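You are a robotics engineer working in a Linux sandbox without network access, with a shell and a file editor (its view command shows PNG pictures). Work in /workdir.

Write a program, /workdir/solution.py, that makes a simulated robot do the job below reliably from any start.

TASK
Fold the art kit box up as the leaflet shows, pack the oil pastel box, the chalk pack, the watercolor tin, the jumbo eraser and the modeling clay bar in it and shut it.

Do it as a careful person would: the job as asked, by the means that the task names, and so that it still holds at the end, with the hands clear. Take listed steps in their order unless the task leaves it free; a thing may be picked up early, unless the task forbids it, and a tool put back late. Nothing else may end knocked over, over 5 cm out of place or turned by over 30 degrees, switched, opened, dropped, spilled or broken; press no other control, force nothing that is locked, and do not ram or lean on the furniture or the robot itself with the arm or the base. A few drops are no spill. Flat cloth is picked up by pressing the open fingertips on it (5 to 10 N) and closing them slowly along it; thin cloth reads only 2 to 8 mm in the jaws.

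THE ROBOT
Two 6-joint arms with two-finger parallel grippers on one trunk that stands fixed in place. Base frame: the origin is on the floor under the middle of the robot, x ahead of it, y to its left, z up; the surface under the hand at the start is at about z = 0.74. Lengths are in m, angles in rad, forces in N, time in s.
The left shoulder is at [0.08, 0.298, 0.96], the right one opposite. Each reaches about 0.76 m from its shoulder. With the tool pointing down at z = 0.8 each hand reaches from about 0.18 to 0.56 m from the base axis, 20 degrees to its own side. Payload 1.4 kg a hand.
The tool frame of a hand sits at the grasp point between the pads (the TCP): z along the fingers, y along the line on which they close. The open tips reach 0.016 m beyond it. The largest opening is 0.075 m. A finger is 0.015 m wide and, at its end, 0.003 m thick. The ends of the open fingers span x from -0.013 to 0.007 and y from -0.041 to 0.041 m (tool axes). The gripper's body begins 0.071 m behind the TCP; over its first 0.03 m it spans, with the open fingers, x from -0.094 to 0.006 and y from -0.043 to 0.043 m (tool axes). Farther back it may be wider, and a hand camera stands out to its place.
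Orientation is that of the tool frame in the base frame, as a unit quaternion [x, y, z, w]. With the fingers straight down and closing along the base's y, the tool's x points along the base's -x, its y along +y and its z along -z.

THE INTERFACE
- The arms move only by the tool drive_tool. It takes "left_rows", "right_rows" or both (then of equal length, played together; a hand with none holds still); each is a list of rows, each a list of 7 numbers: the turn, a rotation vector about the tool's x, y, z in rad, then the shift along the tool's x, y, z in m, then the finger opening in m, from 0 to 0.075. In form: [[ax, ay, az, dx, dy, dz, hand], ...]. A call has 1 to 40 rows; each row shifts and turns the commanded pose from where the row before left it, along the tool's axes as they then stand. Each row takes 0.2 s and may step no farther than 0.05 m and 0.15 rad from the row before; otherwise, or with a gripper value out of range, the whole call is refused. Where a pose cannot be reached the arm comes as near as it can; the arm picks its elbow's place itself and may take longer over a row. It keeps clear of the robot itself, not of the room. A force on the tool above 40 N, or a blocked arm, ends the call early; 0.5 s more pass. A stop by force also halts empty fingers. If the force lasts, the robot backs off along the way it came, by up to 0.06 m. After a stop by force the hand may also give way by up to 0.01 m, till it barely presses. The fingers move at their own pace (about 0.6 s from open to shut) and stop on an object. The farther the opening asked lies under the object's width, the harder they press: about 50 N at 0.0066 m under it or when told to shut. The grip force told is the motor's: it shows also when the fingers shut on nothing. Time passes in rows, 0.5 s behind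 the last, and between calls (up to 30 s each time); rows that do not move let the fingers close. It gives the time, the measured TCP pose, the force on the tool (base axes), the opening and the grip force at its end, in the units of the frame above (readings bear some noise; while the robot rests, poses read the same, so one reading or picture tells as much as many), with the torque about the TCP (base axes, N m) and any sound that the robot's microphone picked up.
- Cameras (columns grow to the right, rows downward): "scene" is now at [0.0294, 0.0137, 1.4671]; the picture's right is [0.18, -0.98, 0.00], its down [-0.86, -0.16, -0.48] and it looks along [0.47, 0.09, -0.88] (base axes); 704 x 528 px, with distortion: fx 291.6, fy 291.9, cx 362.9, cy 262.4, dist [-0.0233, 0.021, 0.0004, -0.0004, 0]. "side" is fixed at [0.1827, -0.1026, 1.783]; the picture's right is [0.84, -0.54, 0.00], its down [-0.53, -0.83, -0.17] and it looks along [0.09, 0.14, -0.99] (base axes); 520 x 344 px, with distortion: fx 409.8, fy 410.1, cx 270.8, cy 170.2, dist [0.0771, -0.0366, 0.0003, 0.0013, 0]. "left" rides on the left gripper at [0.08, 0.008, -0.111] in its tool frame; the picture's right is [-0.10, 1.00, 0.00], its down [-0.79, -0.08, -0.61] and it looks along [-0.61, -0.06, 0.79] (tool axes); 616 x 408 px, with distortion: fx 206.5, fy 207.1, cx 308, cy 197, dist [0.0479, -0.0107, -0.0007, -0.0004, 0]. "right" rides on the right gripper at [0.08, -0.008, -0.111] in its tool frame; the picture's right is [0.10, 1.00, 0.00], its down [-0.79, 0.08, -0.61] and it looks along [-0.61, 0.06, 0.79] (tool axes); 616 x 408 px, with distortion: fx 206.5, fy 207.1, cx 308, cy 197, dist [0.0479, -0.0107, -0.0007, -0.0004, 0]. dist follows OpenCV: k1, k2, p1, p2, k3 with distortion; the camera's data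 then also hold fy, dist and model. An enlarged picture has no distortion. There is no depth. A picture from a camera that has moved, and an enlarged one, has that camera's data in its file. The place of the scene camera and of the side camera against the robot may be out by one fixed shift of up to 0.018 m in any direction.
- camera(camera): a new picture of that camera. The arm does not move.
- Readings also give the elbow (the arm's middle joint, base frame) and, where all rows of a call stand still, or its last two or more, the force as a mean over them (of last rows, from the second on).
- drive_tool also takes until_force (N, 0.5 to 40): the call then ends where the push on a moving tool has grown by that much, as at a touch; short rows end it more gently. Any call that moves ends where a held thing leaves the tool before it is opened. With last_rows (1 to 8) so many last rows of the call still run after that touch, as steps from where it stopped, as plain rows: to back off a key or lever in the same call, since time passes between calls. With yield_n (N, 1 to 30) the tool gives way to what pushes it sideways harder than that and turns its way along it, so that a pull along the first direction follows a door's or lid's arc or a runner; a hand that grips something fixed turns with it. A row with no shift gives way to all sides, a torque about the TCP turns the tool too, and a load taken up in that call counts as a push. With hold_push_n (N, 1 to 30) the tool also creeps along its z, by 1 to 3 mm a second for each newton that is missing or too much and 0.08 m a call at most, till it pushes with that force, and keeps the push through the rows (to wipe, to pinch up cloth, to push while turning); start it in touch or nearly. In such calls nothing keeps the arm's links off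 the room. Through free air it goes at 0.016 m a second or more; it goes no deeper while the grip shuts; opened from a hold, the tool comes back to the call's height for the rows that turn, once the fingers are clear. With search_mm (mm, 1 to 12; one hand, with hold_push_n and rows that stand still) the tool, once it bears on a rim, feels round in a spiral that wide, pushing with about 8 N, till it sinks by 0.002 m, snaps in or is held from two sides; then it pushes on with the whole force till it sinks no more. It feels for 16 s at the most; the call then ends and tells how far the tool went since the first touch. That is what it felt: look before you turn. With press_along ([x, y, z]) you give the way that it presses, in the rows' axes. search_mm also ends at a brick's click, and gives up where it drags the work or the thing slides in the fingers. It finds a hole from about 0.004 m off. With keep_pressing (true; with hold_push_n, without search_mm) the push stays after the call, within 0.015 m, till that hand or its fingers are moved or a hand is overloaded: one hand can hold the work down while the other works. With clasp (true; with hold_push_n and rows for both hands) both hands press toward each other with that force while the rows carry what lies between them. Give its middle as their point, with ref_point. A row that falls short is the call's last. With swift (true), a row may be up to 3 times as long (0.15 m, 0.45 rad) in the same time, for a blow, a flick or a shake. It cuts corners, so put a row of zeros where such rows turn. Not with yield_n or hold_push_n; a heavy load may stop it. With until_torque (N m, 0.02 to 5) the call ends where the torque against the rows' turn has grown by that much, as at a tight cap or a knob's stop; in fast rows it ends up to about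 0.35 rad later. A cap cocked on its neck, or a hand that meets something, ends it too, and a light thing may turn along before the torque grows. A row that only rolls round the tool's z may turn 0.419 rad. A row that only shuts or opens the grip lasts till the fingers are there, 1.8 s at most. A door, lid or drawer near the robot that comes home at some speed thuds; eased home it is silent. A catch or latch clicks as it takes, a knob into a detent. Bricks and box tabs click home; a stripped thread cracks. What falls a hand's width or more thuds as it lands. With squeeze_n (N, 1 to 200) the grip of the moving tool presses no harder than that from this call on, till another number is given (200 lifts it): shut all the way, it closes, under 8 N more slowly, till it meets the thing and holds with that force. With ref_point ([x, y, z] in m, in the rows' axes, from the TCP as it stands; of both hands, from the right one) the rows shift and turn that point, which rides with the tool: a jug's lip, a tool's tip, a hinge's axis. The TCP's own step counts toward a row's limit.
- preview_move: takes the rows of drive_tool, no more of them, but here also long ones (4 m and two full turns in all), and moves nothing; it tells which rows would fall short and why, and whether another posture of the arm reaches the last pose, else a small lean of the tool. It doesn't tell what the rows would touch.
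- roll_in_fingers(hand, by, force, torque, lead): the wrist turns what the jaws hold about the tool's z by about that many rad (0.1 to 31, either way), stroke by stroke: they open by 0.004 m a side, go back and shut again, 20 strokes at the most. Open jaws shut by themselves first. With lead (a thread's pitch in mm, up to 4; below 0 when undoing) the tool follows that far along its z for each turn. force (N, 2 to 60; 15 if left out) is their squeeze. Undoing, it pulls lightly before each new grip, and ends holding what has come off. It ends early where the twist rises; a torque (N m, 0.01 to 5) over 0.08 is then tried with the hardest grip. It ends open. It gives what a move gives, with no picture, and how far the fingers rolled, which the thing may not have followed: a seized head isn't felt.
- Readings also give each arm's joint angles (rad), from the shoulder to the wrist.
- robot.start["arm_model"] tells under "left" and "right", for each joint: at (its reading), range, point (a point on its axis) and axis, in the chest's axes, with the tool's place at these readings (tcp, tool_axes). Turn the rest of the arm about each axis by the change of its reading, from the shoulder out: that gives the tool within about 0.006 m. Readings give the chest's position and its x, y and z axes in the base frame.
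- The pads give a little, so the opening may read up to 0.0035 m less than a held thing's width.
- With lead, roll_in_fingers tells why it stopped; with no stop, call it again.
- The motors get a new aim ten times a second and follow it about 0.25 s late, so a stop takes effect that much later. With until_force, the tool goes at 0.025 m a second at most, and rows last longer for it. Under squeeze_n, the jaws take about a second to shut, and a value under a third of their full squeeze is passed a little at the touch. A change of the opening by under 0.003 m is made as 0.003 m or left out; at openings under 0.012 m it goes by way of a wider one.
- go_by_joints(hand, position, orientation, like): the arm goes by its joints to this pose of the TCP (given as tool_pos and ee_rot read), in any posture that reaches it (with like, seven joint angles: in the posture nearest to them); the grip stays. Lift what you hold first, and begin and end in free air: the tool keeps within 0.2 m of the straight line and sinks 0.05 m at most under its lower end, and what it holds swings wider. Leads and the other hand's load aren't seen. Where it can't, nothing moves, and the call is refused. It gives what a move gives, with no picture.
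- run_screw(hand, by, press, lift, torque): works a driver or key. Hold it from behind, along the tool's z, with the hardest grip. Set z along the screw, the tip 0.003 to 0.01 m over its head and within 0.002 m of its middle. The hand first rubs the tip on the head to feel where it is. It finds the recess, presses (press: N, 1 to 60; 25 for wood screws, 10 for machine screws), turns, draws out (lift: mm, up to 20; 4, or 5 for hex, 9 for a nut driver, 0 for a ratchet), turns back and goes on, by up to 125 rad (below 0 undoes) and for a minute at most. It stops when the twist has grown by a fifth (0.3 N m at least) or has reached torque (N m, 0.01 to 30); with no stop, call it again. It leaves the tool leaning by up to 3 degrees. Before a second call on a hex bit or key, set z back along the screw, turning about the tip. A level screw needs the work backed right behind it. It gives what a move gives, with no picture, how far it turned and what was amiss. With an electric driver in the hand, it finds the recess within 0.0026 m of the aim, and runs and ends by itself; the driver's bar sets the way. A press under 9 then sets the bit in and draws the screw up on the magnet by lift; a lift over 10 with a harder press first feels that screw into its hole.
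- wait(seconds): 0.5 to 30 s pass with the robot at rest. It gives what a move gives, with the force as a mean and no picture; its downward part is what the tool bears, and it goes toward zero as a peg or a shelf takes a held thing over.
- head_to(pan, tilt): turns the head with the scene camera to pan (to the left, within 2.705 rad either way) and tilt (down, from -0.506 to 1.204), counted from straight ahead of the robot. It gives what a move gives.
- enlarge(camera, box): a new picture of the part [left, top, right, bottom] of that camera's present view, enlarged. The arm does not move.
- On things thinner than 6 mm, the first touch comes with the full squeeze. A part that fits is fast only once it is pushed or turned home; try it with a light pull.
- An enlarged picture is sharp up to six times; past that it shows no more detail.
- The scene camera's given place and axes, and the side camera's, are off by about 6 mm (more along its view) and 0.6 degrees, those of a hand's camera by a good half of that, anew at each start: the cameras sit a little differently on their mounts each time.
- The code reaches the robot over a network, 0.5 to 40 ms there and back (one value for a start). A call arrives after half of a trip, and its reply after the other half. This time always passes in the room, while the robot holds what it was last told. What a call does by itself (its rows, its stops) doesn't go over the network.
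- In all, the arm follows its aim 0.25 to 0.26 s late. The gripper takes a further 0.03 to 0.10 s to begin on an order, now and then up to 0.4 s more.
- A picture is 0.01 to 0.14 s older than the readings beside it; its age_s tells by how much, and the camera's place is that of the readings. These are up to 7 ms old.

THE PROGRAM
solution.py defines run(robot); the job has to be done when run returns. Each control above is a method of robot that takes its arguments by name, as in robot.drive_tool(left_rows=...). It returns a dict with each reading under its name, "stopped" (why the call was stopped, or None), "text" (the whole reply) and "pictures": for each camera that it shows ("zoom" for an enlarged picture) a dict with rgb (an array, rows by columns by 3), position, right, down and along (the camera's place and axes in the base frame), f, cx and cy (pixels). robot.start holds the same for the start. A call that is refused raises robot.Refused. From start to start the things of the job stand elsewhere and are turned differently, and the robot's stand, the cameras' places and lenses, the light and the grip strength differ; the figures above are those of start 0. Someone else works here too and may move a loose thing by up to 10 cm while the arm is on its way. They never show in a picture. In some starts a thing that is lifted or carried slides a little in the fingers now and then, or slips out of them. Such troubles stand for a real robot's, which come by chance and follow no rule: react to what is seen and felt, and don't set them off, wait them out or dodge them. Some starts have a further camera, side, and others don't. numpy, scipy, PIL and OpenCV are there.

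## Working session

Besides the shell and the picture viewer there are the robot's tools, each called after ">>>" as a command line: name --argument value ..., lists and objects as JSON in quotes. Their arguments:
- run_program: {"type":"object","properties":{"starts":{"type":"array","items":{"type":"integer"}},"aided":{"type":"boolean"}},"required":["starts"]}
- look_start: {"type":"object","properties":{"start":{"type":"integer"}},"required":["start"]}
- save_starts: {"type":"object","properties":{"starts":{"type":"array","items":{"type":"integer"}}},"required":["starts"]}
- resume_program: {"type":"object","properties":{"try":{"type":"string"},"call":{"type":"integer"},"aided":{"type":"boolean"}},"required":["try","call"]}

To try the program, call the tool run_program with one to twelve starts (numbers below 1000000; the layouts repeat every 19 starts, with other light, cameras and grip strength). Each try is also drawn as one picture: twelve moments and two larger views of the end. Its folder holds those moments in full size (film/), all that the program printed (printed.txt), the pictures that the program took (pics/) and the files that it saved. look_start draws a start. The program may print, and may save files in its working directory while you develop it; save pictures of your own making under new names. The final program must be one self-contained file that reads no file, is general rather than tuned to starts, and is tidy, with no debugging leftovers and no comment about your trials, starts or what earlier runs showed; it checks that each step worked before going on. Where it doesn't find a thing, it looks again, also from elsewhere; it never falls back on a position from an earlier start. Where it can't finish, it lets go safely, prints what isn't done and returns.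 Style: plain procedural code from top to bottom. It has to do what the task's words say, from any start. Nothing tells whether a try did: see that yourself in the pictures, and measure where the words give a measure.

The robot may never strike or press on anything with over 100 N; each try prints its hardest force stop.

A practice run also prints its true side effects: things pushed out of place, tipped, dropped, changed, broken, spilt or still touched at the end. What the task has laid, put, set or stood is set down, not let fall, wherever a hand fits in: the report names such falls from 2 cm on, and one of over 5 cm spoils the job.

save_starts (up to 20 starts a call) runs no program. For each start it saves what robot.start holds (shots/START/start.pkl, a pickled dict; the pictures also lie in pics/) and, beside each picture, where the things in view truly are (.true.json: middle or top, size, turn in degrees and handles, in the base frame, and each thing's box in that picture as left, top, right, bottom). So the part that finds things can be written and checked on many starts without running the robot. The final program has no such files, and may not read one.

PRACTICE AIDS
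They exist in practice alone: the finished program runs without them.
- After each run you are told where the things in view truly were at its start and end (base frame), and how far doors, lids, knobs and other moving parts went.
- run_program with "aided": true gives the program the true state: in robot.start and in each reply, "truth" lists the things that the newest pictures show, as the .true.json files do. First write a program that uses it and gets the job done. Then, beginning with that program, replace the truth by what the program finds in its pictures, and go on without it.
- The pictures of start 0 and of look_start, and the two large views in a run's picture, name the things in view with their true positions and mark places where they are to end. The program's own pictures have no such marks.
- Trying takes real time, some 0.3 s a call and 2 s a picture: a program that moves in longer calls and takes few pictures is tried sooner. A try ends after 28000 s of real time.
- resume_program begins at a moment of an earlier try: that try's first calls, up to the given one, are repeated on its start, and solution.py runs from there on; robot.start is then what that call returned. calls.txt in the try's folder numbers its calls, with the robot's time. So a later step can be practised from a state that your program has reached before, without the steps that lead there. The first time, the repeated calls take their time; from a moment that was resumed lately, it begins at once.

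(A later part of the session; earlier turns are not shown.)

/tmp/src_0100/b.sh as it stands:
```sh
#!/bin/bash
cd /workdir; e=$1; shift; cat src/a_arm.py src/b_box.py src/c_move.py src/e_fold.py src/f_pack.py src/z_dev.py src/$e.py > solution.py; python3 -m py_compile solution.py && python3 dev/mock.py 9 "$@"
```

```bash
cd /workdir; cat src/e_fold.py
```

```text
# ---------------------------------------------------------------- folding

def pad(point, out, along, lean, slant, yaw=0, w=75, force=(0, 0, 0), other=(0, 0, 0)):
    """The pad of the finger on the side `out` at a point. The tool's x lies about along `along`;
    the wrist leans by `lean` toward `out` and by `slant` toward `along`."""
    out, along = swing(yaw, out, along), swing(yaw, along, -out)
    down = swing(slant, -Z, -along)
    R = axes(swing(lean, down, -out), swing(slant, along, -Z))
    return stop(point, R, w, force, np.sign(R[:, 1] @ out), other)


def press_on(hand, spot, R, force):
    """Set the shut fingers gently on a spot and lean on it."""
    spot = spot + S['floor'][hand] * Z
    move(hand, *[stop(spot + z * Z, R) for z in (9, 6.5, 4, 1.5, -1)], stop(spot, R, force=force))
    return lambda f: stop(spot, R, force=f)


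def plan_stroke(after, ways, spots, force, step=30, sweeps=()):
    """Of these ways (cost, hand, stops) take the best, while the other hand holds the box on one of the spots.
    `after` holds the angles that the creases should keep."""
    tops = [(*thing['slot'], CARD + thing['size'][2], 0) for name, thing in SUPPLIES.items() if name in S['packed'] and thing['squeeze'] > 10]
    spots, force = (tops, force * 10 / np.linalg.norm(force)) if tops else (spots, force)
    cost, hand, stops, spot, R, gap = choose(ways, spots, force, box_cloud(*[S['angles'] | a for a in ({}, *sweeps)]))
    return dict(action=make_stroke, cost=cost, hand=hand, stops=stops, spot=spot, R=R, force=force, step=step, after=after)


def shifted(stops, mm):
    """All stops of a stroke, so much higher."""
    return {stage: [dict(p, T=raised(p, mm)['T']) for p in path] for stage, path in stops.items()}


def make_stroke(hand, stops, spot, R, force, step, **_):
    holder = OTHER[hand]
    print('plan', round(_['cost'], 2), hand, ints(in_box(carry(stops['near'][0]['T'], TIP))), (S['box'][:3, :3].T @ stops['near'][0]['T'][:3, [0, 2]]).T.round(2).tolist(), spot, R[:, [0, 2]].T.round(2).tolist())
    travel({hand: stops['near'][0], holder: stop(spot + 12 * Z, R)})
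    hold = press_on(holder, spot, R, force * Z)
    if 'land' in stops:
        move(hand, *stops['land'], step=3)
    if 'feel' in stops:
        move(hand, *stops['feel'], rest=1); st('feel', [hand])
        off = np.clip(fingertip(hand)[2] - S['floor'][hand], -8, 8)
        S['floor'][hand] += off / 2
        stops = shifted(stops, off)
    go({hand: stops['push'], holder: [hold(force * Z), hold(force)]}, step); st('push')
    for part in ([[p] for p in stops['fold'][:8]] + [stops['fold'][8:]] if S.get('stepwise') else [stops['fold']]): move(hand, *part, step=step); st('fold')
    if 'seat' in stops:
        for p in stops['seat']:
            move(hand, p, step=8, rest=3); st('seat')
    go({hand: stops['leave'], holder: [hold(force * [0.5, 0.5, 1]), hold(force * Z)]})
    move(holder, hold(0 * Z), raised(hold(0 * Z), 10)); st('off')


def lift_ways(out, hinge, length, places, radial, tangential, top):
    """Ways to catch the edge of a flat panel with the tip of a pad and bend it up by `top` degrees."""
    def stops(hand, along, place, slant):
        def at(angle, force=(0, 0, 0), off=0, up=0):
            point = (hinge + off) * out + place * np.cross(Z, out) + length * swing(angle, out)
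            return pad(point + (up + S['floor'][hand]) * Z, out, along, 6, slant, 12 * np.sign(slant), 75, force)

        def pushing(angle, share=1):
            return at(angle, share * (min(0.2 + angle / 18, 1) * tangential * swing(angle + 90, out)
                                      - radial * swing(angle, out)))

        return dict(near=[at(0, off=9, up=12)], land=[at(0, off=9, up=-1.5)], feel=[at(0, -5 * Z, off=9)],
                    push=[at(0, -2 * Z, off=3, up=-1), at(0, -2 * Z - radial * out, up=-1)],
                    fold=[pushing(a) for a in np.linspace(0, top, 8)[1:]],
                    leave=[pushing(0.7 * top, 0.4), at(top / 2), at(top / 2, off=10)])

    return [(abs(slant - 4) / 25 + abs(place) / 100, hand, stops(hand, s * np.cross(Z, out), place, slant))
            for hand in HANDS for s in (1, -1) for place in places for slant in (8, 15, -8)]


def side_stops(hand, out, along, v, slant, now):
    """A pad catches the edge of a side wall, which stands at `now` degrees, and presses it nearly flat on the floor."""
    edge = 52.6
    height = edge * np.sin(np.radians(now))
    depth = min(height, 12)

    def at(angle, force=(0, 0, 0), off=0, up=0, w=75):
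        radius = edge - (depth + 2) * (angle > 90)
        point = (SIDE_U + off) * out + v * V + radius * swing(angle, out) - depth * (angle <= 90) * Z
        return pad(point + (up + S['floor'][hand]) * Z, out, along, 6, slant, 12 * np.sign(slant), w, force)

    def pushing(angle, radial, tangential):
        force = tangential * swing(angle + 90, out) - radial * swing(angle, out)
        return at(angle, force, up=2 * (angle > 90), w=np.interp(angle, [75, 120], [75, 34]))

    down = 2 * Z * (height <= depth)
    return dict(near=[at(now, off=9, up=12)], land=[at(now, off=9, up=-1.5)],
                push=[at(now, -down, off=3, up=-1), at(now, -down / 2 - 5 * out, up=-1)],
                fold=[pushing(a, np.clip(5 / np.tan(np.radians(a)), 1.5, 8), min(1 + (a - now) / 4, 5.3))
                      for a in np.r_[now + 8:124:12]]
                + [pushing(133, 2, 6.5), pushing(141, 3, 11), pushing(149, 3, 15)] + [pushing(156, 3, 17)] * 35,
                leave=[pushing(135, 1, 5), pushing(110, 0, 2), at(80, w=40), at(80, off=12, up=5, w=40)])


def floor_spots(out, depths, widths=(-30, 0, 30)):
    """Spots on the box's floor, so far toward `out`; the farther, the better."""
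    return [(*(d * out + w * np.cross(Z, out) + CARD * Z), (max(depths) - d) / 200 + abs(w) / 100)
            for d in depths for w in widths]


def plan_side(side):
    out, now = U if side == 'far' else -U, S['angles'][side]
    if now < 6:
        return plan_stroke({side: 14}, lift_ways(out, SIDE_U, 52.6, (-70, -35, 0, 35, 70), 9.5, 5.5, 42),
                           floor_spots(out, (-20, 5, 30)), 5.5 * out - 18 * Z)
    ways = [(abs(slant - 4) / 25 + abs(v) / 100, hand, side_stops(hand, out, along, v, slant, now))
            for hand in HANDS for along in (V, -V) for v in (-60, -30, 0, 30, 60) for slant in (8, 16, 24, -8, -16)]
    return plan_stroke({side: 86, side + ' front': -28, side + ' back': -28}, ways, floor_spots(out, (-70, -45, -20)), 3 * out - 14 * Z)


def ear_stops(out, end, along, lean, slant, roll):
    """The outer finger sweeps the ear in, the inner one takes over, and both pinch it against its wall."""
    R = axes(swing(lean, swing(slant, -Z, -along), -out), swing(roll, swing(slant, along, -Z), out))
    middle = 103 + 12 * np.tan(np.radians(lean))
    lead = 5 + 20 * np.tan(np.radians(45 - slant)) if along @ end > 0 else 6

    def at(u, v, z, w, push=0, angle=0):
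        return stop(u * out + (v + lead) * end + z * Z, R, w, push * swing(angle, -out, -end))

    return dict(near=[at(126, 126, 65, 70)], push=[at(126, 126, 20, 70), at(100, 128, 18, 60)],
                fold=[at(84, 130, 18, 56, 1), at(68, 126, 18, 46, 1.2, 25), at(56, 112, 20, 38, 1.2, 55),
                      at(50, 82, 24, 38, 1.2, 90), at(54, 112, 24, 42), at(62, 140, 24, 50), at(118, 140, 26, 66),
                      at(116, 116, 28, 70, 1, 60), at(113, 92, 32, 72, 1.5, 80),
                      at(112, 75, 32, 68, 1.5, 90), at(middle, 58, 31, 55, 1.2, 90),
                      at(middle, 48, 30, 35, 0.6, 90)] + [at(middle, 48, 30, 17)] * 3,
                leave=[at(middle, 58, 30, 55), at(111, 80, 32, 70), at(112, 102, 34, 72), at(112, 106, 78, 72)])


def plan_ear(ear):
    out, end = U if 'far' in ear else -U, V if 'front' in ear else -V
    ways = [(max(5 - lean, 0) / 10 + max(lean - 5, 0) / 20 + abs(roll) / 25 + abs(tilt - (30 if s > 0 else 10)) / 20, hand,
             ear_stops(out, end, s * end, lean, s * tilt, roll))
            for hand in HANDS for s in (1, -1) for lean in (0, -8, 8, -16, 16) for tilt in (25, 15, 35, 5, -5)
            for roll in (0, -15, 15)]
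    spots = [(*(u * out + v * end + CARD * Z), np.hypot(u, v) / 150) for u in (-50, 0) for v in (-50, -10)]
    return plan_stroke({ear: 83}, ways, spots, -12 * Z, 15)


def inner_wall(u, front, top, inner, radius):
    """A point on the inner wall, so far from its crease."""
    return (u * U + FRONT_V * V + CARD / 2 * Z + WALL * swing(front, V) + 6.4 * swing(front + top, V)
            + radius * swing(front + top + inner, V))


def crease_stops(hand, along, u, slant):
    """The jaws slip over the inner wall; one fingertip holds the front wall down while they bend its top crease."""
    _, v, z = inner_wall(u, *[S['angles'][name] for name in ('front', 'top', 'inner')], 50.2) - FRONT_V * V
    now, length = np.degrees(np.arctan2(z, v)), np.hypot(v, z)

    def edge(angle, depth, lean, w, radial=0, tangential=0, off=0):
        point = u * U + (FRONT_V + off) * V + length * swing(angle, V) - depth * swing(lean, Z, V)
        force = tangential * swing(angle + 90, V) - radial * swing(angle, V)
        return pad(point + S['floor'][hand] * Z, V, along, lean, slant, 0, w, force)

    def wall(angle, radius, lean, w, down=0, up=0):
        point = u * U + FRONT_V * V + radius * swing(angle, V) + (CARD + up + S['floor'][hand]) * Z
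        return pad(point, -V, along, -lean, slant, 0, w, -down * Z)

    return dict(near=[edge(now, -2, 6, 60, off=10)], land=[edge(now, 12, 6, 60, off=10)],
                push=[edge(now, 12, 6, 60, off=3), edge(now, 12, 6, 60, 3)],
                fold=[edge(now + 12, 12, 14, 60, 4, 2.5), edge(now / 2 + 38, 14, 14, 60, 2, 2.7), edge(62, 14, 10, 56, 1, 2.7)]
                + [edge(80, 14, 6, 50, 0.5, 2.7)] * 8 + [edge(55, 18, 20, 50, 0, 1), edge(29, 22, 38, 50)]
                + [wall(53, 42, 38, 42), wall(37, 42, 37, 34, 1), wall(27, 42, 28, 30, 4), wall(14, 42, 13, 26, 7),
                   wall(0, 43, 0, 22, 10), wall(0, 48, 0, 11, 10)] + [wall(0, 53, 0, 0, 9)] * 3 + [wall(0, 53, -22, 0, 9)] * 8,
                leave=[wall(0, 53, 0, 0, 5), wall(0, 48, 4, 25, 2), wall(0, 42, 8, 55, up=8), wall(0, 42, 8, 55, up=85)])


def raise_stops(hand, along, u, slant):
    """A pad against the creased top of the front wall stands that wall up."""
    now = [S['angles'][name] for name in ('front', 'top', 'inner')]
    outside = max(inner_wall(u, *now, r)[1] for r in (0, 53)) + 10

    def at(v, z, force=(0, 0, 0)):
        return pad([u, v, z + S['floor'][hand]], V, along, 5, slant, 0, 75, force)

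    def pushing(angle, inward):
        _, v, z = inner_wall(u, angle, 0, 0, -6.4)
        return at(v + 1.5 + 15 / np.tan(np.radians(angle)) * (angle > 85), max(z - 17, 3), max(2 - angle / 30, 0) * Z - inward * V)

    first = max(now[0] + 8, 22)
    low = max(WALL * np.sin(np.radians(first)) - 15.5, 3)
    return dict(near=[at(outside, 45)], push=[at(outside, low), at(outside - 15, low, -V)],
                fold=[pushing(first, 5), pushing(first, 9), pushing(first, 9)]
                + [pushing(a, np.interp(a, [40, 70], [9, 6.5])) for a in np.linspace(first, 82, 7)[1:]],
                leave=[pushing(62, 3), pushing(45, 0), at(146, 40), at(150, 100)])


def roll_stops(hand, along, u, slant):
    """The outer finger stands the front wall up and backs it; the inner one takes the inner wall over and down."""
    def at(v, z, lean, w, push=0, other=(0, 0), down=0):
        return pad([u, v, z + S['floor'][hand]], V, along, lean, slant, 0, w, [0, -push, -down], [0, *other])

    free = at(105, 27, 0, 34)
    return dict(near=[at(180, 58, 50, 54)], push=[at(180, 33, 50, 54), at(164, 33, 50, 54)],
                fold=[at(135, 32, 50, 54, 0, (-1.5, -0.3)), at(110, 31, 50, 54, 0, (-2, -1.5)),
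                      at(93, 29, 51, 54, 5, (-1.5, -1.5)), at(93, 29, 41, 53, 4, (-0.5, -4)),
                      at(93, 28, 31, 52, 2.5, (0, -6.5)), at(93, 27, 18, 47, 3, (3, -8.5)),
                      at(93, 26, 3, 38, 7, (5, -8)), at(100, 25, -14, 34, 9, (7.5, -7)),
                      at(99, 25, -14, 22, 9, (8, -7)), at(94, 25, -12, 8, 1, down=8), at(94, 25, -12, 8, 1, down=8)],
                seat=[at(97, 25, -17, 12, 1, down=10), at(100, 26, -21, 15, 1, down=12), at(103, 27, -25, 18, 1, down=14), at(105, 27, -25, 22, 1, down=14), at(106, 27, -25, 26, 1, down=8)],
                leave=[at(107, 27, -15, 32), free, raised(free, 55), raised(free, 90)])


def plan_front(_):
    def ways(stops, slants):
        return [(abs(slant) / 20 + abs(u) / 60, hand, stops(hand, along, u, slant))
                for hand in HANDS for along in (U, -U) for u in (-25, 0, 25) for slant in slants]

    front, top = S['angles']['front'], S['angles']['top']
    if on_panel('inner', (0, 201))[2] < 13:
        return plan_stroke(dict(front=10, top=4, inner=3), lift_ways(V, FRONT_V, 109.7, (-25, 0, 25), 9, 3, 44),
                           floor_spots(V, (-20, 5, 30)), 5 * V - 18 * Z)
    if top < 30:
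        return plan_stroke(dict(front=10, top=54, inner=3), ways(crease_stops, (0, 8, -8, 16, -16)),
                           floor_spots(V, (-50, -25, 0)), 2 * V - 16 * Z, 15)
    if front < 30:
        return plan_stroke(dict(front=43, top=55, inner=3), ways(raise_stops, (0, 10, -10, 20, -20)),
                           floor_spots(V, (-60, -40, -20)), 3 * V - 18 * Z, 15)
    return plan_stroke(LATCHED, ways(roll_stops, (0, 10, -10, 20, -20)), floor_spots(V, (-65, -45)), 2 * V - 18 * Z, 15)


def on_panel(name, point, **angles):
    """Where a point (u, v) of the flat blank has gone, with these creases at other angles than now."""
    return carry(panel_frames(S['angles'] | angles)[name], [*point, CARD / 2])


def lid_stops(hand, along, u, slant, lean):
    """A pad goes under the flap and bends the lid up; then the jaws take the flap and draw the back wall after it."""
    def at(back, lid, w=75, push=0, pull=0, off=0, depth=26):
        angle = back + lid
        leaning = np.interp(angle, [20, 64, 90], [lean, 27, 4])
        edge = on_panel('flap', (u, -361.7), back=back, lid=lid)
        point = edge - depth * swing(max(angle, 90 - leaning), -V) - (1.5 + off) * swing(leaning, V)
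        point[2] = max(point[2], 10) + S['floor'][hand]
        return pad(point, -V, along, leaning, slant, 0, w, push * swing(angle + 90, -V) + pull * swing(angle, -V))

    now = S['angles']['back'], S['angles']['lid']
    return dict(near=[at(*now, off=22, depth=-20)], push=[at(*now, off=22), at(*now, off=5)],
                fold=[at(*state, push=1.2) for state in np.linspace([now[0], now[1] + 8, 75], [8, 56, 30], 7)]
                + [at(8, 56, 0, 1)] * 4 + [at(*state, 0, 1, 7.5) for state in np.linspace([14, 52], [66, 24], 5)]
                + [at(66, 24, 0, 1, 7.5)] * 12,
                leave=[at(50, 26, 0, 0.3, 1), at(32, 28, 0)] + [at(32, 28, 50, off=22)] * 2 + [at(32, 28, 50, off=22, depth=-25)])


def behind_lid(u, back, lid, along_lid, off=0):
    """A point behind the lid's outer face, so far from its hinge."""
    return on_panel('lid', (u, -144.8 - along_lid), back=back, lid=lid) - (1.5 + off) * swing(back + lid + 90, -V)


def back_stops(hand, along, u, slant, lean):
    """The shut fingers push the lid upright, come in low behind it, wedge the back wall up and press it home."""
    def at(v, z, push=0):
        return pad([u, v, z + S['floor'][hand]], -V, along, lean, slant, 0, 0, push * V)

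    def on_lid(*place, push=0):
        return at(*behind_lid(u, *place)[1:], push)

    now = S['angles']['back'], S['angles']['lid']
    low = np.clip(WALL * np.sin(np.radians(now[0])) - 5, 8, 16)
    return dict(near=[on_lid(*now, 240, 30)], push=[on_lid(*now, 195, 30), on_lid(*now, 190, 10)],
                fold=[on_lid(*place, push=0.6) for place in ((32, 35, 190), (44, 46, 185), (46, 42, 125))]
                + [at(-155, 75, 0.6), at(-163, low + 6, 0.6), at(-150, low, 1), at(-135, low, 2), at(-120, low + 6, 4),
                   at(-108, 30, 5.5), at(-100, 36, 6.5)] + [at(-93, 40, 8.5)] * 32,
                leave=[at(-110, 34, 4), at(-150, 30), at(-205, 60), at(-250, 130)])


def plan_back(_):
    spots = floor_spots(-V, (-55, -35, -10, 20))
    flat = max(S['angles'][name] for name in ('far wing', 'near wing', 'flap')) < 35
    if flat and on_panel('flap', (0, -361.7))[2] < 18:
        return plan_stroke(dict(back=4, lid=5), lift_ways(-V, FRONT_V, 270, (-40, 0, 40), 5, 1.3, 36), spots, -2 * V - 16 * Z)
    if flat and S['angles']['back'] < 13:
        ways = [(abs(slant) / 20 + abs(u) / 100 + (50 - lean) / 20, hand, lid_stops(hand, along, u, slant, lean))
                for hand in HANDS for along in (U, -U) for u in (-40, 0, 40) for slant in (0, 12, -12, 24, -24)
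                for lean in (50, 40, 30)]
        return plan_stroke(dict(back=20, lid=23), ways, floor_spots(-V, (-5, 15, 40)), -20 * Z, sweeps=[dict(back=80, lid=12)])
    ways = [(abs(slant) / 20 + abs(u) / 60 + abs(45 - lean) / 10, hand, back_stops(hand, along, u, slant, lean))
            for hand in HANDS for along in (U, -U) for u in (-30, 0, 30) for slant in (0, 12, -12, 24, -24)
            for lean in (45, 38)]
    return plan_stroke(dict(back=42, lid=27), ways, spots, -3 * V - 20 * Z, sweeps=[dict(back=91, lid=a) for a in (0, 22)])


def lid_axes(**angles):
    """The direction from the lid's hinge to its flap, and the normal of its inner face."""
    frame = panel_frames(S['angles'] | angles)['lid']
    return -frame[:3, 1], frame[:3, 2]


def wing_bend_stops(name, tilt, facing, first, last):
    """The jaws take a wing by its top corner and turn it about its crease."""
    out, (up, inward) = PANELS[name][2], lid_axes()
    root = on_panel('lid', (107 * out[0], -276 + tilt / 4))

    def at(tool, wing, w, back=0):
        along = swing(tool, out, inward)
        R = axes(-swing(tilt, up, along), facing * swing(tilt, along, -up))
        return stop(root + (27 - tilt / 15) * swing(wing, out, inward) - back * R[:, 2], R, w)

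    now = S['angles'][name]
    first = max(first, now)
    return dict(near=[at(first, now, 50, 50)], push=[at(first, now, 50), at(first, now, 50)],
                fold=[at(first, (first + now) / 2, 20)] + [at(first, first, 0)] * 3
                + [at(a, a, 0) for a in np.linspace(first, last, 9)[1:]] + [at(last, last, 0)] * 10,
                leave=[at(a, a, 0) for a in np.linspace(last, 70, 4)] + [at(70, 70, 36)] * 2 + [at(70, 70, 36, 55)])


def wing_press_stops(name, tilt, facing, first):
    """The back of one finger pushes a wing upright by its edge; the hand, turned by `first` degrees at the start,
    turns till the other finger is behind the lid, and they press the wing flat against the lid."""
    out, (up, inward) = PANELS[name][2], lid_axes()
    root = on_panel('lid', (107 * out[0], -279 + tilt / 4))

    def at(beyond, over, turned, w, push=0, lift=0):
        if turned > first:
            turned, w = first, np.interp(first, [26, 52, 78], [46, 40, 22])
        along = swing(turned, out, inward)
        R = axes(-swing(tilt, up, along), facing * swing(tilt, along, -up))
        point = root + beyond * out + over * inward + 6 * abs(R[:, 2] @ up) * along - lift * R[:, 2]
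        return stop(point, R, w, -push * out, np.sign(R[:, 1] @ swing(turned + 90, out, inward)))

    return dict(near=[at(44, 27, 78, 20, lift=35)], push=[at(44, 27, 78, 20)],
                fold=[at(18, 26, 78, 20, 0.8), at(4, 26, 78, 24, 2), at(2, 25, 52, 40, 2.2), at(1, 25, 26, 46, 2.4),
                      at(-2, 25, 0, 44, 3), at(-13, 24, 0, 36, 5), at(-24, 19, 0, 25, 5.5), at(-29, 10, 0, 12, 3.5)]
                + [at(-29, 5, 0, 0, 1.5)] * 15,
                leave=[at(-26, 25, 0, 30), at(-10, 48, 0, 60), at(10, 55, 0, 70), at(25, 55, 0, 70, lift=40)])


def flap_stops(along, u, slant, low):
    """The jaws take the flap and turn it about its crease, while the lid leans back to `low` degrees."""
    back, lid, now = (S['angles'][name] for name in ('back', 'lid', 'flap'))

    def at(flap, w, away=0):
        give = max(back + lid - low, 0) * np.clip((flap - now) / 55, 0, 1) / 2
        angles = dict(back=back - give, lid=lid - give, flap=flap)
        frame = panel_frames(S['angles'] | angles)['flap']
        R = axes(swing(slant, frame[:3, 1], -along), swing(slant, along, frame[:3, 1]))
        return stop(on_panel('flap', (u, -339), **angles) - away * R[:, 2], R, w)

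    return dict(near=[at(now, 60, 50)], push=[at(now, 60), at(now, 60)],
                fold=[at(now, 0)] * 4 + [at(a, 0) for a in np.linspace(now, 118, 7)[1:]] + [at(118, 0)] * 12,
                leave=[at(85, 0), at(58, 0), at(58, 50), at(58, 50), at(58, 50, 50)])


def plan_wing(wing):
    out, spots = PANELS[wing][2], floor_spots(-V, (-10, 20, 50), (-50, 0, 50))
    if S['angles']['back'] < 30:
        return plan_back('back')
    if S['angles'][wing] < 55:
        ways = [(first / 60 + (130 - last) / 20, hand, wing_bend_stops(wing, tilt, facing, first, last))
                for hand in HANDS for tilt, facing in ((0, -1), (15, -1), (30, -1), (45, 1), (60, 1))
                for first in (0, 20, 40) for last in (130, 120)]
        return plan_stroke({wing: 70}, ways, spots, -20 * Z, 20)
    ways = [(max(3 * (95 - S['angles'][wing]) - first, 0) / 15 + first / 200, hand, wing_press_stops(wing, tilt, facing, first))
            for hand in HANDS for tilt, facing in ((0, -1), (15, -1), (30, -1), (35, 1), (45, 1), (60, 1))
            for first in (78, 60, 40, 10)]
    return plan_stroke({wing: 99}, ways, spots, 2 * out - 20 * Z, 20)


def plan_flap(_):
    ways = [(abs(slant) / 20 + abs(u) / 50 + (low - 20) / 20, hand, flap_stops(along, u, slant, low))
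            for hand in HANDS for along in (U, -U) for u in (-40, 0, 40) for slant in (0, 15, -15) for low in (50, 35, 20)]
    return plan_stroke(dict(back=5, lid=22, flap=58), ways, floor_spots(-V, (-50, -20, 10), (-50, 0, 50)), -12 * Z, 20)


def reopen_stops(hand, along, u, slant):
    """The shut fingers draw a lid that has sprung up back by its flap and lay it flat."""
    def at(back, lid, over, push=0):
        point = behind_lid(u, back, lid, 166, -3 - over) + S['floor'][hand] * Z
        return pad(point, V, along, 5, slant, 0, 0, -push * swing(back + lid + 90, -V))

    back, lid = S['angles']['back'], S['angles']['lid']
    return dict(near=[raised(at(back, lid, 62), 15)], push=[at(back, lid, 62)],
                fold=[at(0.7 * back, 0.8 * lid, 30, 0.5), at(0.35 * back, 0.7 * lid, 15, 0.8), at(2, 0.5 * lid, 3, 1)] + [at(0, 3, 0, 1.5)] * 8,
                leave=[at(5, 25, 5), at(25, 35, 25), at(25, 35, 65)])


def shut_stops(hand, along, u, slant):
    """The upper finger raises the lid, bears on it near its hinge till the back wall is up, and slides on to its middle."""
    def at(back, lid, along_lid, push=0, off=0, lean=45, w=52, slide=0):
        point = behind_lid(u, back, lid, along_lid, off) + S['floor'][hand] * Z
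        return pad(point, V, along, -lean, slant, 0, w, push * (swing(back + lid + 90, -V) + slide * swing(back + lid, -V)))

    def bearing(lid, push, off=0):
        return at(89, lid, 100, push, off, np.interp(lid, [58, 90], [40, 27]), 0, 0.3)

    back, lid = S['angles']['back'], S['angles']['lid']
    return dict(near=[at(back, lid, 205, off=21, lean=32)], push=[at(back, lid, 172, off=21, lean=38), at(back, lid, 165, off=8, lean=40)],
                fold=[at(b, a, d, f, 3) for b, a, d, f in ((30, 35, 165, 0.4), (48, 47, 160, 0.6), (52, 44, 100, 0.8), (58, 42, 38, 2),
                                                           (74, 44, 36, 3), (90, 48, 36, 4.4), (90, 56, 38, 5))],
                slide=[at(90, 58, 48, 4.6, 1, 42, 34, 0.6), at(90, 60, 70, 3.4, 0, 40, 0, 0.7), at(90, 62, 104, 2.4, 0, 40, 0, 0.7)],
                dip=[bearing(66, 2.8)], sweep=[bearing(66, 3), bearing(66, 3.4), bearing(66, 3.8)],
                down=[bearing(70, 4.8), bearing(75, 6.5), bearing(82, 9), bearing(88, 10.5)],
                home=[bearing(89, 10)] * 2 + [bearing(93, 9)],
                leave=[bearing(91, 0), bearing(90, 0, 50)])


def guide_stops(hand, along, u, slant):
    """The fingers back the front wall; then the back of one guides the flap in behind that wall."""
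    def at(v, z, w=0, lean=22, push=0):
        return pad([u, v, z + S['floor'][hand]], -V, along, -lean, slant, 0, w, -push * V)

    return dict(near=[at(115, 75, 0, 40)], push=[at(115, 42, 0, 40), at(99, 42, 0, 40), at(98, 42, 0, 40, 0.8)],
                fold=[at(96, 42, 0, 40, push) for push in (0.8, 0.8, 0.8, 1.2, 1.8, 2.2, 2.4)],
                slide=[at(95, 42, 0, 40, push) for push in (3.4, 2.6, 1.6)],
                dip=[at(130, 50, 0, 40), at(135, 102, 68)],
                sweep=[at(105, 96, 68), at(89, 86, 68, push=1.4), at(75, 80, 68, push=2.7)],
                down=[at(74, 66, 68, push=2.9), at(74, 57, 68, push=2.9), at(75, 57, 68, push=2.8), at(77, 58, 68, push=2.4)],
                home=[at(85, 84, 68, push=0.8), at(112, 90, 68)], leave=[at(120, 110, 68)])


def plan_shut(_):
    """Shut the lid; first open one that has sprung up again, and make up for a wing or flap that has come unfolded."""
    def ways(hand, stops, places):
        return [(abs(slant) / 20 + abs(u) / 40, hand, stops(hand, along, u, slant))
                for along in (U, -U) for u in places for slant in (0, 12, -12, 24, -24)]

    wing = min(('far wing', 'near wing'), key=S['angles'].get)
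    if S['angles']['lid'] > 38:
        return plan_stroke(dict(back=12, lid=28), ways('right', reopen_stops, (-20, 0, 20)), floor_spots(V, (40, 60), (-50, 0, 50)), V - 14 * Z, 15)
    if S['angles'][wing] < 84:
        return plan_wing(wing)
    if S['angles']['flap'] < 48:
        return plan_flap('flap')
    right = reachable(ways('right', shut_stops, (-20, 0, 20)))[0]
    u = in_box(carry(right[2]['push'][0]['T'], TIP))[0]
    left = reachable(ways('left', guide_stops, (u,)))[0]
    return dict(action=shut, cost=right[0] + left[0], right=right[2], left=left[2], after=dict(back=88, lid=94, flap=86))


def shut(right, left, **_):
    for w in (right, left): print('plan', ints(in_box(carry(w['push'][0]['T'], TIP))), (S['box'][:3, :3].T @ w['down'][0]['T'][:3, [0, 2]]).T.round(2).tolist())
    travel({'right': right['near'][0], 'left': left['near'][0]})
    for stage, step, rest in (('push', 15, 0), ('fold', 15, 0), ('slide', 10, 0), ('dip', 12, 2), ('sweep', 6, 2), ('down', 3, 5), ('home', 6, 4), ('leave', 15, 0)):
        go({'right': right[stage], 'left': left[stage]}, step, rest); st(stage)
```

```bash
cd /workdir; cat src/g_main.py src/z_dev.py src/x8.py src/b.sh dev/lifts.py; ls runs | tail -40 | tr '\n' ' '
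```

```text
# ---------------------------------------------------------------- the job

FOLDING_PLACE, PACKING_PLACE = (0.405, -0.1, -8), (0.42, -0.08, -26)      # where the arms reach best: x, y, degrees


def fold(least, planner, place):
    """Work on these creases till each is seen to keep its least angle."""
    moves = 0
    for _ in range(8 + 3 * len(least)):
        names = [name for name in least if S['angles'][name] < least[name]]
        if not names:
            return
        before, moved, expected, goal = S['angles'], ['back', 'lid'] * int(S['angles']['lid'] > 9), {}, None
        try:
            plan, goal = best_plan(planner, names, place, moves)
            print('==', S['reading']['time'], names[0], 'move' if goal is not None else plan['after'])
            if goal is None:
                moved += list(plan['after'])
                plan['action'](**plan)
                expected = plan['after']
            else:
                move_box(goal)
        except Trouble as trouble:
            print('trouble:', trouble)
            let_go()
        look(moved, expected)
        moves = 0 if goal is None else moves + 1
        if any(S['angles'][name] > before[name] + 3 for name in expected):
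            S['failures'] = 0
        elif moves != 1:
            S['failures'] += 1
    if any(S['angles'][name] < least[name] for name in least):
        raise Trouble('could not fold: ' + ', '.join(least))


def pack_supplies():
    """Pack what is not yet in the box, the things within reach first, till all are seen inside."""
    for _ in range(12):
        seen = find_supplies(set(SUPPLIES) - S['packed'], True) | find_supplies(S['packed'], False)
        S['packed'] = S['packed'] - set(seen) | set(filter(lies_in_box, seen))
        loose = [name for name in SUPPLIES if name not in S['packed']]
        print('==', S['reading']['time'], 'loose', loose)
        if not loose:
            return
        before, out_of_reach = len(S['packed']), []
        try:
            for name in filter(seen.__contains__, sorted(loose, key=S['missed'].__contains__)):
                try:
                    pack(name)
                except NoPosture:
                    out_of_reach.append(name)
            if out_of_reach:
                draw_in(min(out_of_reach, key=lambda name: abs(S['supplies'][name][0, 3] - 0.4)))
        except Trouble as trouble:
            print('trouble:', trouble)
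            let_go()
        S['failures'] = 0 if len(S['packed']) > before else S['failures'] + 0.5
        look()
    raise Trouble('could not pack: ' + ', '.join(loose))


def job():
    if 'first x' not in S:
        calibrate()
        S['first x'] = S['box'][0, 3]
        find_supplies(SUPPLIES, False)
    for k, stage in enumerate((
        lambda: fold({'far': 76, 'near': 76}, plan_side, FOLDING_PLACE),
        lambda: fold({'far front': 55, 'near back': 55, 'near front': 55, 'far back': 55}, plan_ear, FOLDING_PLACE),
        lambda: fold({'inner': 80}, plan_front, FOLDING_PLACE),
        lambda: fold({'back': 13}, plan_back, FOLDING_PLACE),
        lambda: fold({'back': 34}, plan_back, PACKING_PLACE),
        lambda: fold({'far wing': 84, 'near wing': 84}, plan_wing, PACKING_PLACE),
        lambda: fold({'flap': 48}, plan_flap, PACKING_PLACE),
        pack_supplies,
        lambda: fold({'lid': 74}, plan_shut, PACKING_PLACE))):
        if k >= S.get('stage', 0):
            S['stage'] = k
            stage()

# ================================================================ DEV ONLY
import pickle, time, copy, base64, zlib
RESUME = None
np.set_printoptions(precision=3, suppress=True, linewidth=200)
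LOG = []; _out = []
def print(*a):
    _out.append(' '.join(str(x) for x in a)); open('out.txt', 'w').write('\n'.join(_out) + '\n')
NAMES = {'left side': 'far', 'right side': 'near', 'left front ear': 'far front', 'right front ear': 'near front', 'left back ear': 'far back',
         'right back ear': 'near back', 'front wall': 'front', 'wall top': 'top', 'inner wall': 'inner', 'back wall': 'back', 'lid': 'lid',
         'left lid wing': 'far wing', 'right lid wing': 'near wing', 'lid flap': 'flap'}
TRUTH = {}; TRUE = {n: 0 for n in NAMES.values()}
def note(name, r, kw):
    for t in r.get('truth') or []:
        n = t['name'].replace('art kit box ', ''); TRUTH[n] = t
        if n in NAMES and not S.get('mock'): TRUE[NAMES[n]] = t['now']
    LOG.append(dict(real=time.time(), name=name, kw=kw, told={h: T.copy() for h, T in S.get('told', {}).items()}, r={k: v for k, v in r.items() if k != 'pictures'}))
    odd = [l for l in r.get('text', '').split('\n') if any(w in l for w in ('sound', 'click', 'thud', 'heard', 'out of reach', 'left the tool'))]
    if odd and name != 'start': print('   !', len(LOG) - 1, [l[:150] for l in odd])
_call = call
def snapshot(): return copy.deepcopy({k: v for k, v in S.items() if k not in ('robot', 'reading', 'scene', 'side', 'spy')})
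def call(name, **kw):
    LOG[-1]['S'] = snapshot(); LOG[-1]['TRUE'] = dict(TRUE)
    if S['reading']['time'] > LIMIT: raise SystemError('time cap')
    r = _call(name, **kw); note(name, r, kw); return r
LIMIT = 1420
VIEWS = []
_take_view = take_view
def take_view(camera, points):
    v = _take_view(camera, points); r = LOG[-1]['r']
    VIEWS.append(dict({k: x for k, x in v.items() if k not in ('light', 'rgb')}, png=cv2.imencode('.png', v['rgb'])[1], log=len(LOG) - 1))
    return v
def true_box():
    if 'mockbox' in S: return S['mockbox']
    t = TRUTH['art kit box']; a = [np.radians(t['yaw'] - 180)]
    T = {t['name'].replace('art kit box ', ''): t for t in LOG[-1]['r'].get('truth') or []}
    if 'right side' in T: a.append(np.arctan2(-T['right side']['axis'][0], T['right side']['axis'][1]))
    if 'front wall' in T: a.append(np.arctan2(T['front wall']['axis'][1], T['front wall']['axis'][0]))
    return pose(turn(2, np.angle(np.exp(1j * np.array(a)).sum())), [*t['centre'][:2], 0.74])
def true_look(cam='side'):
    call('camera', camera=cam); S['box'] = true_box(); S['angles'] = dict(TRUE)
def felt(h):
    q = joints_for(h, read_pose(h)); tau = STIFFNESS * (joints_for(h, S['told'][h]) - q - LAG * S['slip'][h])
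    pts, ax, T = chain(h, q); J = np.cross(ax, carry(T, S['aim'][h]['at']) - pts); W = 1 / (STIFFNESS * LAG)
    return S['box'][:3, :3].T @ np.linalg.lstsq(J * W[:, None], tau * W, rcond=None)[0]
def ints(a): return '[' + ' '.join(f'{x:.0f}' for x in a) + ']'
def st(tag, hands=HANDS):
    r = S['reading']; s = f"{len(LOG)-1} {tag}"
    for h in hands:
        d = S['aim'][h]; c = in_box(carry(d['T'], d['at']))
        if np.abs(c[:2]).max() < 380 and c[2] < 180 or len(hands) == 1:
            s += f" |{h[0]} {ints(fingertip(h))} e{ints(fingertip(h) - c)} F{ints(felt(h))} w{r[h + '_gripper_width'] * 1000:.0f}"
    T = {t['name'].replace('art kit box ', ''): t for t in LOG[-1]['r'].get('truth') or []}; b = T.get('art kit box')
    if b and hands: s += f" |box {ints(in_box(b['centre']))} {b['yaw'] - 180:.0f} {b['tilt']}"
    seen = S.setdefault('seen', {}); ch = {n: a for n, a in TRUE.items() if abs(a - seen.get(n, 0)) > 0.9}; seen.update(ch)
    print(s, ' '.join(f"{n.replace(' ', '_')}={a:.0f}" for n, a in ch.items()))
def bp():
    P = true_box(); return f"box {P[0,3]:.3f} {P[1,3]:.3f} {np.degrees(np.arctan2(P[1,0], P[0,0])):.0f} " + ' '.join(f"{n.replace(' ', '_')}={a:.0f}" for n, a in TRUE.items() if abs(a) > 0.9)
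def resync(h):
    start_from_reading(h); C = S['told'][h]
    call('go_by_joints', hand=h, position=C[:3, 3].tolist(), orientation=Rotation.from_matrix(C[:3, :3]).as_quat().tolist(), like=np.insert(joints_for(h, C), 2, 0).tolist())
def dev_begin(robot):
    note('start', robot.start, {})
    if RESUME:
        state, true = pickle.loads(zlib.decompress(base64.b64decode(RESUME))); S.update(dict(match=0.8, failures=0, missed=set(), skew=dict.fromkeys(HANDS, np.eye(4)), dice=np.random.default_rng(0)) | state, robot=robot); TRUE.update(true); call('wait', seconds=0.5) if 0 else None
        S['reading'] = robot.start if 'left_tool_pos' in robot.start else robot.wait(seconds=0.5)
    else: begin(robot)
def project(p, P):
    d = np.asarray(P, float) - p['position']; z = d @ p['along']; x = d @ p['right'] / z; y = d @ p['down'] / z
    return np.stack([p['cx'] + p['f'] * x, p['cy'] + p.get('fy', p['f']) * y], -1)
def zoom(cam, P=(0, 0, 20), half=0.2):
    p = S.get(cam) if cam == 'side' or cam == 'scene' else None
    p = S[cam] = p or call('camera', camera=cam)['pictures'][cam]; P = in_room(P); u, v = project(p, P)
    w = half * p['f'] / ((P - p['position']) @ p['along']); H, W = p['rgb'].shape[:2]; h = w * H / W
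    u = np.clip(u, w, W - w); v = np.clip(v, h, H - h)
    return call('enlarge', camera=cam, box=[int(u - w), int(v - h), int(u + w), int(v + h)])
def run(robot):
    dev_begin(robot)
    try: main()
    except Trouble as e: print('TROUBLE', len(LOG) - 1, e)
    except Exception:
        import traceback; print('CRASH', traceback.format_exc()[-900:])
    save(); print('end t', S['reading']['time'])
    if TRUTH: print(bp(), where())
def where():
    return {n.split()[-2]: ints(np.array(t['centre'][:2]) * 1000) for n, t in TRUTH.items() if n in SUPPLIES or n in ('art kit box', 'supplies mat')}
def item_error(name):
    if name not in TRUTH: return ''
    t = TRUTH[name]; T = S['supplies'][name]; g = S['box'][:2, 3] - true_box()[:2, 3]
    return f"err {ints(1000 * (T[:2, 3] - t['centre'][:2] - g))} {(np.degrees(np.arctan2(T[1, 0], T[0, 0])) - t['yaw'] + 90) % 180 - 90:.0f}"
_look = look
def look(names=(), expected={}):
    t0 = time.time(); old = dict(S['angles']); oldbox = S['box']; n = len(VIEWS)
    try: _look(names, expected)
    except Trouble:
        if not TRUTH: raise
        print('LOOK FAILED')
    LOOKS.append(dict(views=(n, len(VIEWS)), old=old, names=names, expected=expected, oldbox=oldbox, box=S['box'], angles=dict(S['angles']), true=dict(TRUE), truebox=true_box() if TRUTH else None, gauge=S.get('gauge')))
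    B = S['box']; s = f"look {len(LOOKS) - 1} @{len(LOG) - 1} m{S.get('match', 0):.2f} {B[0,3]:.3f} {B[1,3]:.3f} {np.degrees(np.arctan2(B[1,0], B[0,0])):.0f} "
    s += ' '.join(f"{n.replace(' ', '_')}={a:.0f}" + (f"({TRUE[n]:.0f})" if TRUTH else '') for n, a in S['angles'].items() if n != 'floor' and (abs(a - old[n]) > 5 or n in expected or TRUTH and abs(a - TRUE[n]) > 5))
    if TRUTH:
        d = np.linalg.inv(S['gauge'] @ true_box()) @ B; s += f" | err {ints(d[:2, 3] * 1000)} {np.degrees(d[1, 0]):.1f}"
        if CRUTCH:
            bad = {n: a for n, a in TRUE.items() if abs(a - S['angles'][n]) > CRUTCH}; S['angles'].update(bad)
            if bad or np.abs(d[:2, 3]).max() > 0.008: s += ' CRUTCH'; S['box'] = S['gauge'] @ true_box()
    print(s)
LOOKS = []; CRUTCH = 0
_calibrate = calibrate
def calibrate():
    _calibrate(); x = S['dev']; print('calibrated t', S['reading']['time'], 'scene', x[3:9].round(1), 'leaflet', S['leaflet'][:2, 3], round(S['leaflet width'], 2), round(np.degrees(S['leaflet'][1, 0])))
    if TRUTH:
        S['gauge'] = S['box'] @ np.linalg.inv(true_box()); print(where(), 'gauge', ints(1000 * (S['box'] - true_box())[:2, 3]))
_find = find_supplies
def find_supplies(names, elsewhere):
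    found = _find(names, elsewhere); print('found', len(LOG) - 1, {n.split()[-2]: ints(1000 * T[:2, 3]) + item_error(n) for n, T in found.items()}, 'missing', set(names) - set(found)); return found
def save():
    LOG[-1]['S'] = snapshot(); LOG[-1]['TRUE'] = dict(TRUE)
    for n, x in (('log', LOG), ('views', VIEWS), ('looks', LOOKS)): pickle.dump(x, open(n + '.pkl', 'wb'))
CRUTCH = 0
def main():
    global LIMIT
    job()
    LIMIT = 9999
    call('wait', seconds=10); call('camera', camera='scene'); print('DONE')
#!/bin/bash
# b.sh NAME [runs/dir logindex]: build solution.py (dev version), optionally with the state of an earlier run
cd /workdir; cat src/a_arm.py src/b_box.py src/c_move.py src/d_see.py src/e_fold.py src/f_pack.py $(ls src/g_*.py 2>/dev/null) src/z_dev.py src/$1.py > solution.py
if [ -n "$2" ]; then python3 - $2 $3 <<'P'
import sys, pickle, base64, zlib
e = pickle.load(open(sys.argv[1] + '/log.pkl', 'rb'))[int(sys.argv[2])]
s = open('solution.py').read().replace('RESUME = None', 'RESUME = ' + repr(base64.b64encode(zlib.compress(pickle.dumps((e['S'], e['TRUE']))))))
open('solution.py', 'w').write(s)
P
python3 dev/at.py $2 $3; fi
python3 -m pyflakes solution.py 2>/dev/null | grep -v redefinition; python3 -m py_compile solution.py
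import sys,re,glob
for d in sys.argv[1:]:
    L=open(d+'/out.txt').read().split('\n')
    for i,l in enumerate(L):
        if l.startswith('==') and re.search(r"\{'(far|near)': 14\}",l) and L[i+1].startswith('plan'):
            p=L[i+1].split(' ',2)[2]; p=p[:p.index(']]')+2].replace(', ',' ').replace('-0.0 ','0 ').replace('0.0 ','0 ')
            blk=[]
            for m in L[i+2:]:
                if m.startswith('look'): break
                blk.append(m)
            h=p[0]; g=lambda t:next((re.search(r'\|'+h+r' (\[.*?\]) e(\[.*?\]) F(\[.*?\])',b) for b in blk if f' {t} ' in b),None)
            f,u=g('feel'),g('push'); bx=[re.search(r'box \[(\S+) (\S+)',b) for b in blk if ' push ' in b or ' feel ' in b]
            res=re.search(r'(far|near)=\S+?\((\S+?)\)',m)
            print(d[-2:],l.split()[2][0],p,f and f[1],u and u[1]+u[3],'OK' if res and float(res[2])>8 else '--')
093_start15 093_start18 093_start4 093_start6 094_start10 094_start12 094_start18 094_start9 095_start9 096_start9 097_start9 098_start9 099_start9 100_start9 101_start9 102_start9 103_start0 103_start1 103_start11 103_start13 103_start14 103_start16 103_start17 103_start2 103_start3 103_start5 103_start7 103_start8 104_start19 104_start20 104_start22 104_start25 104_start28 104_start29 104_start31 104_start33 104_start34 104_start35 104_start37 104_start42 
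```

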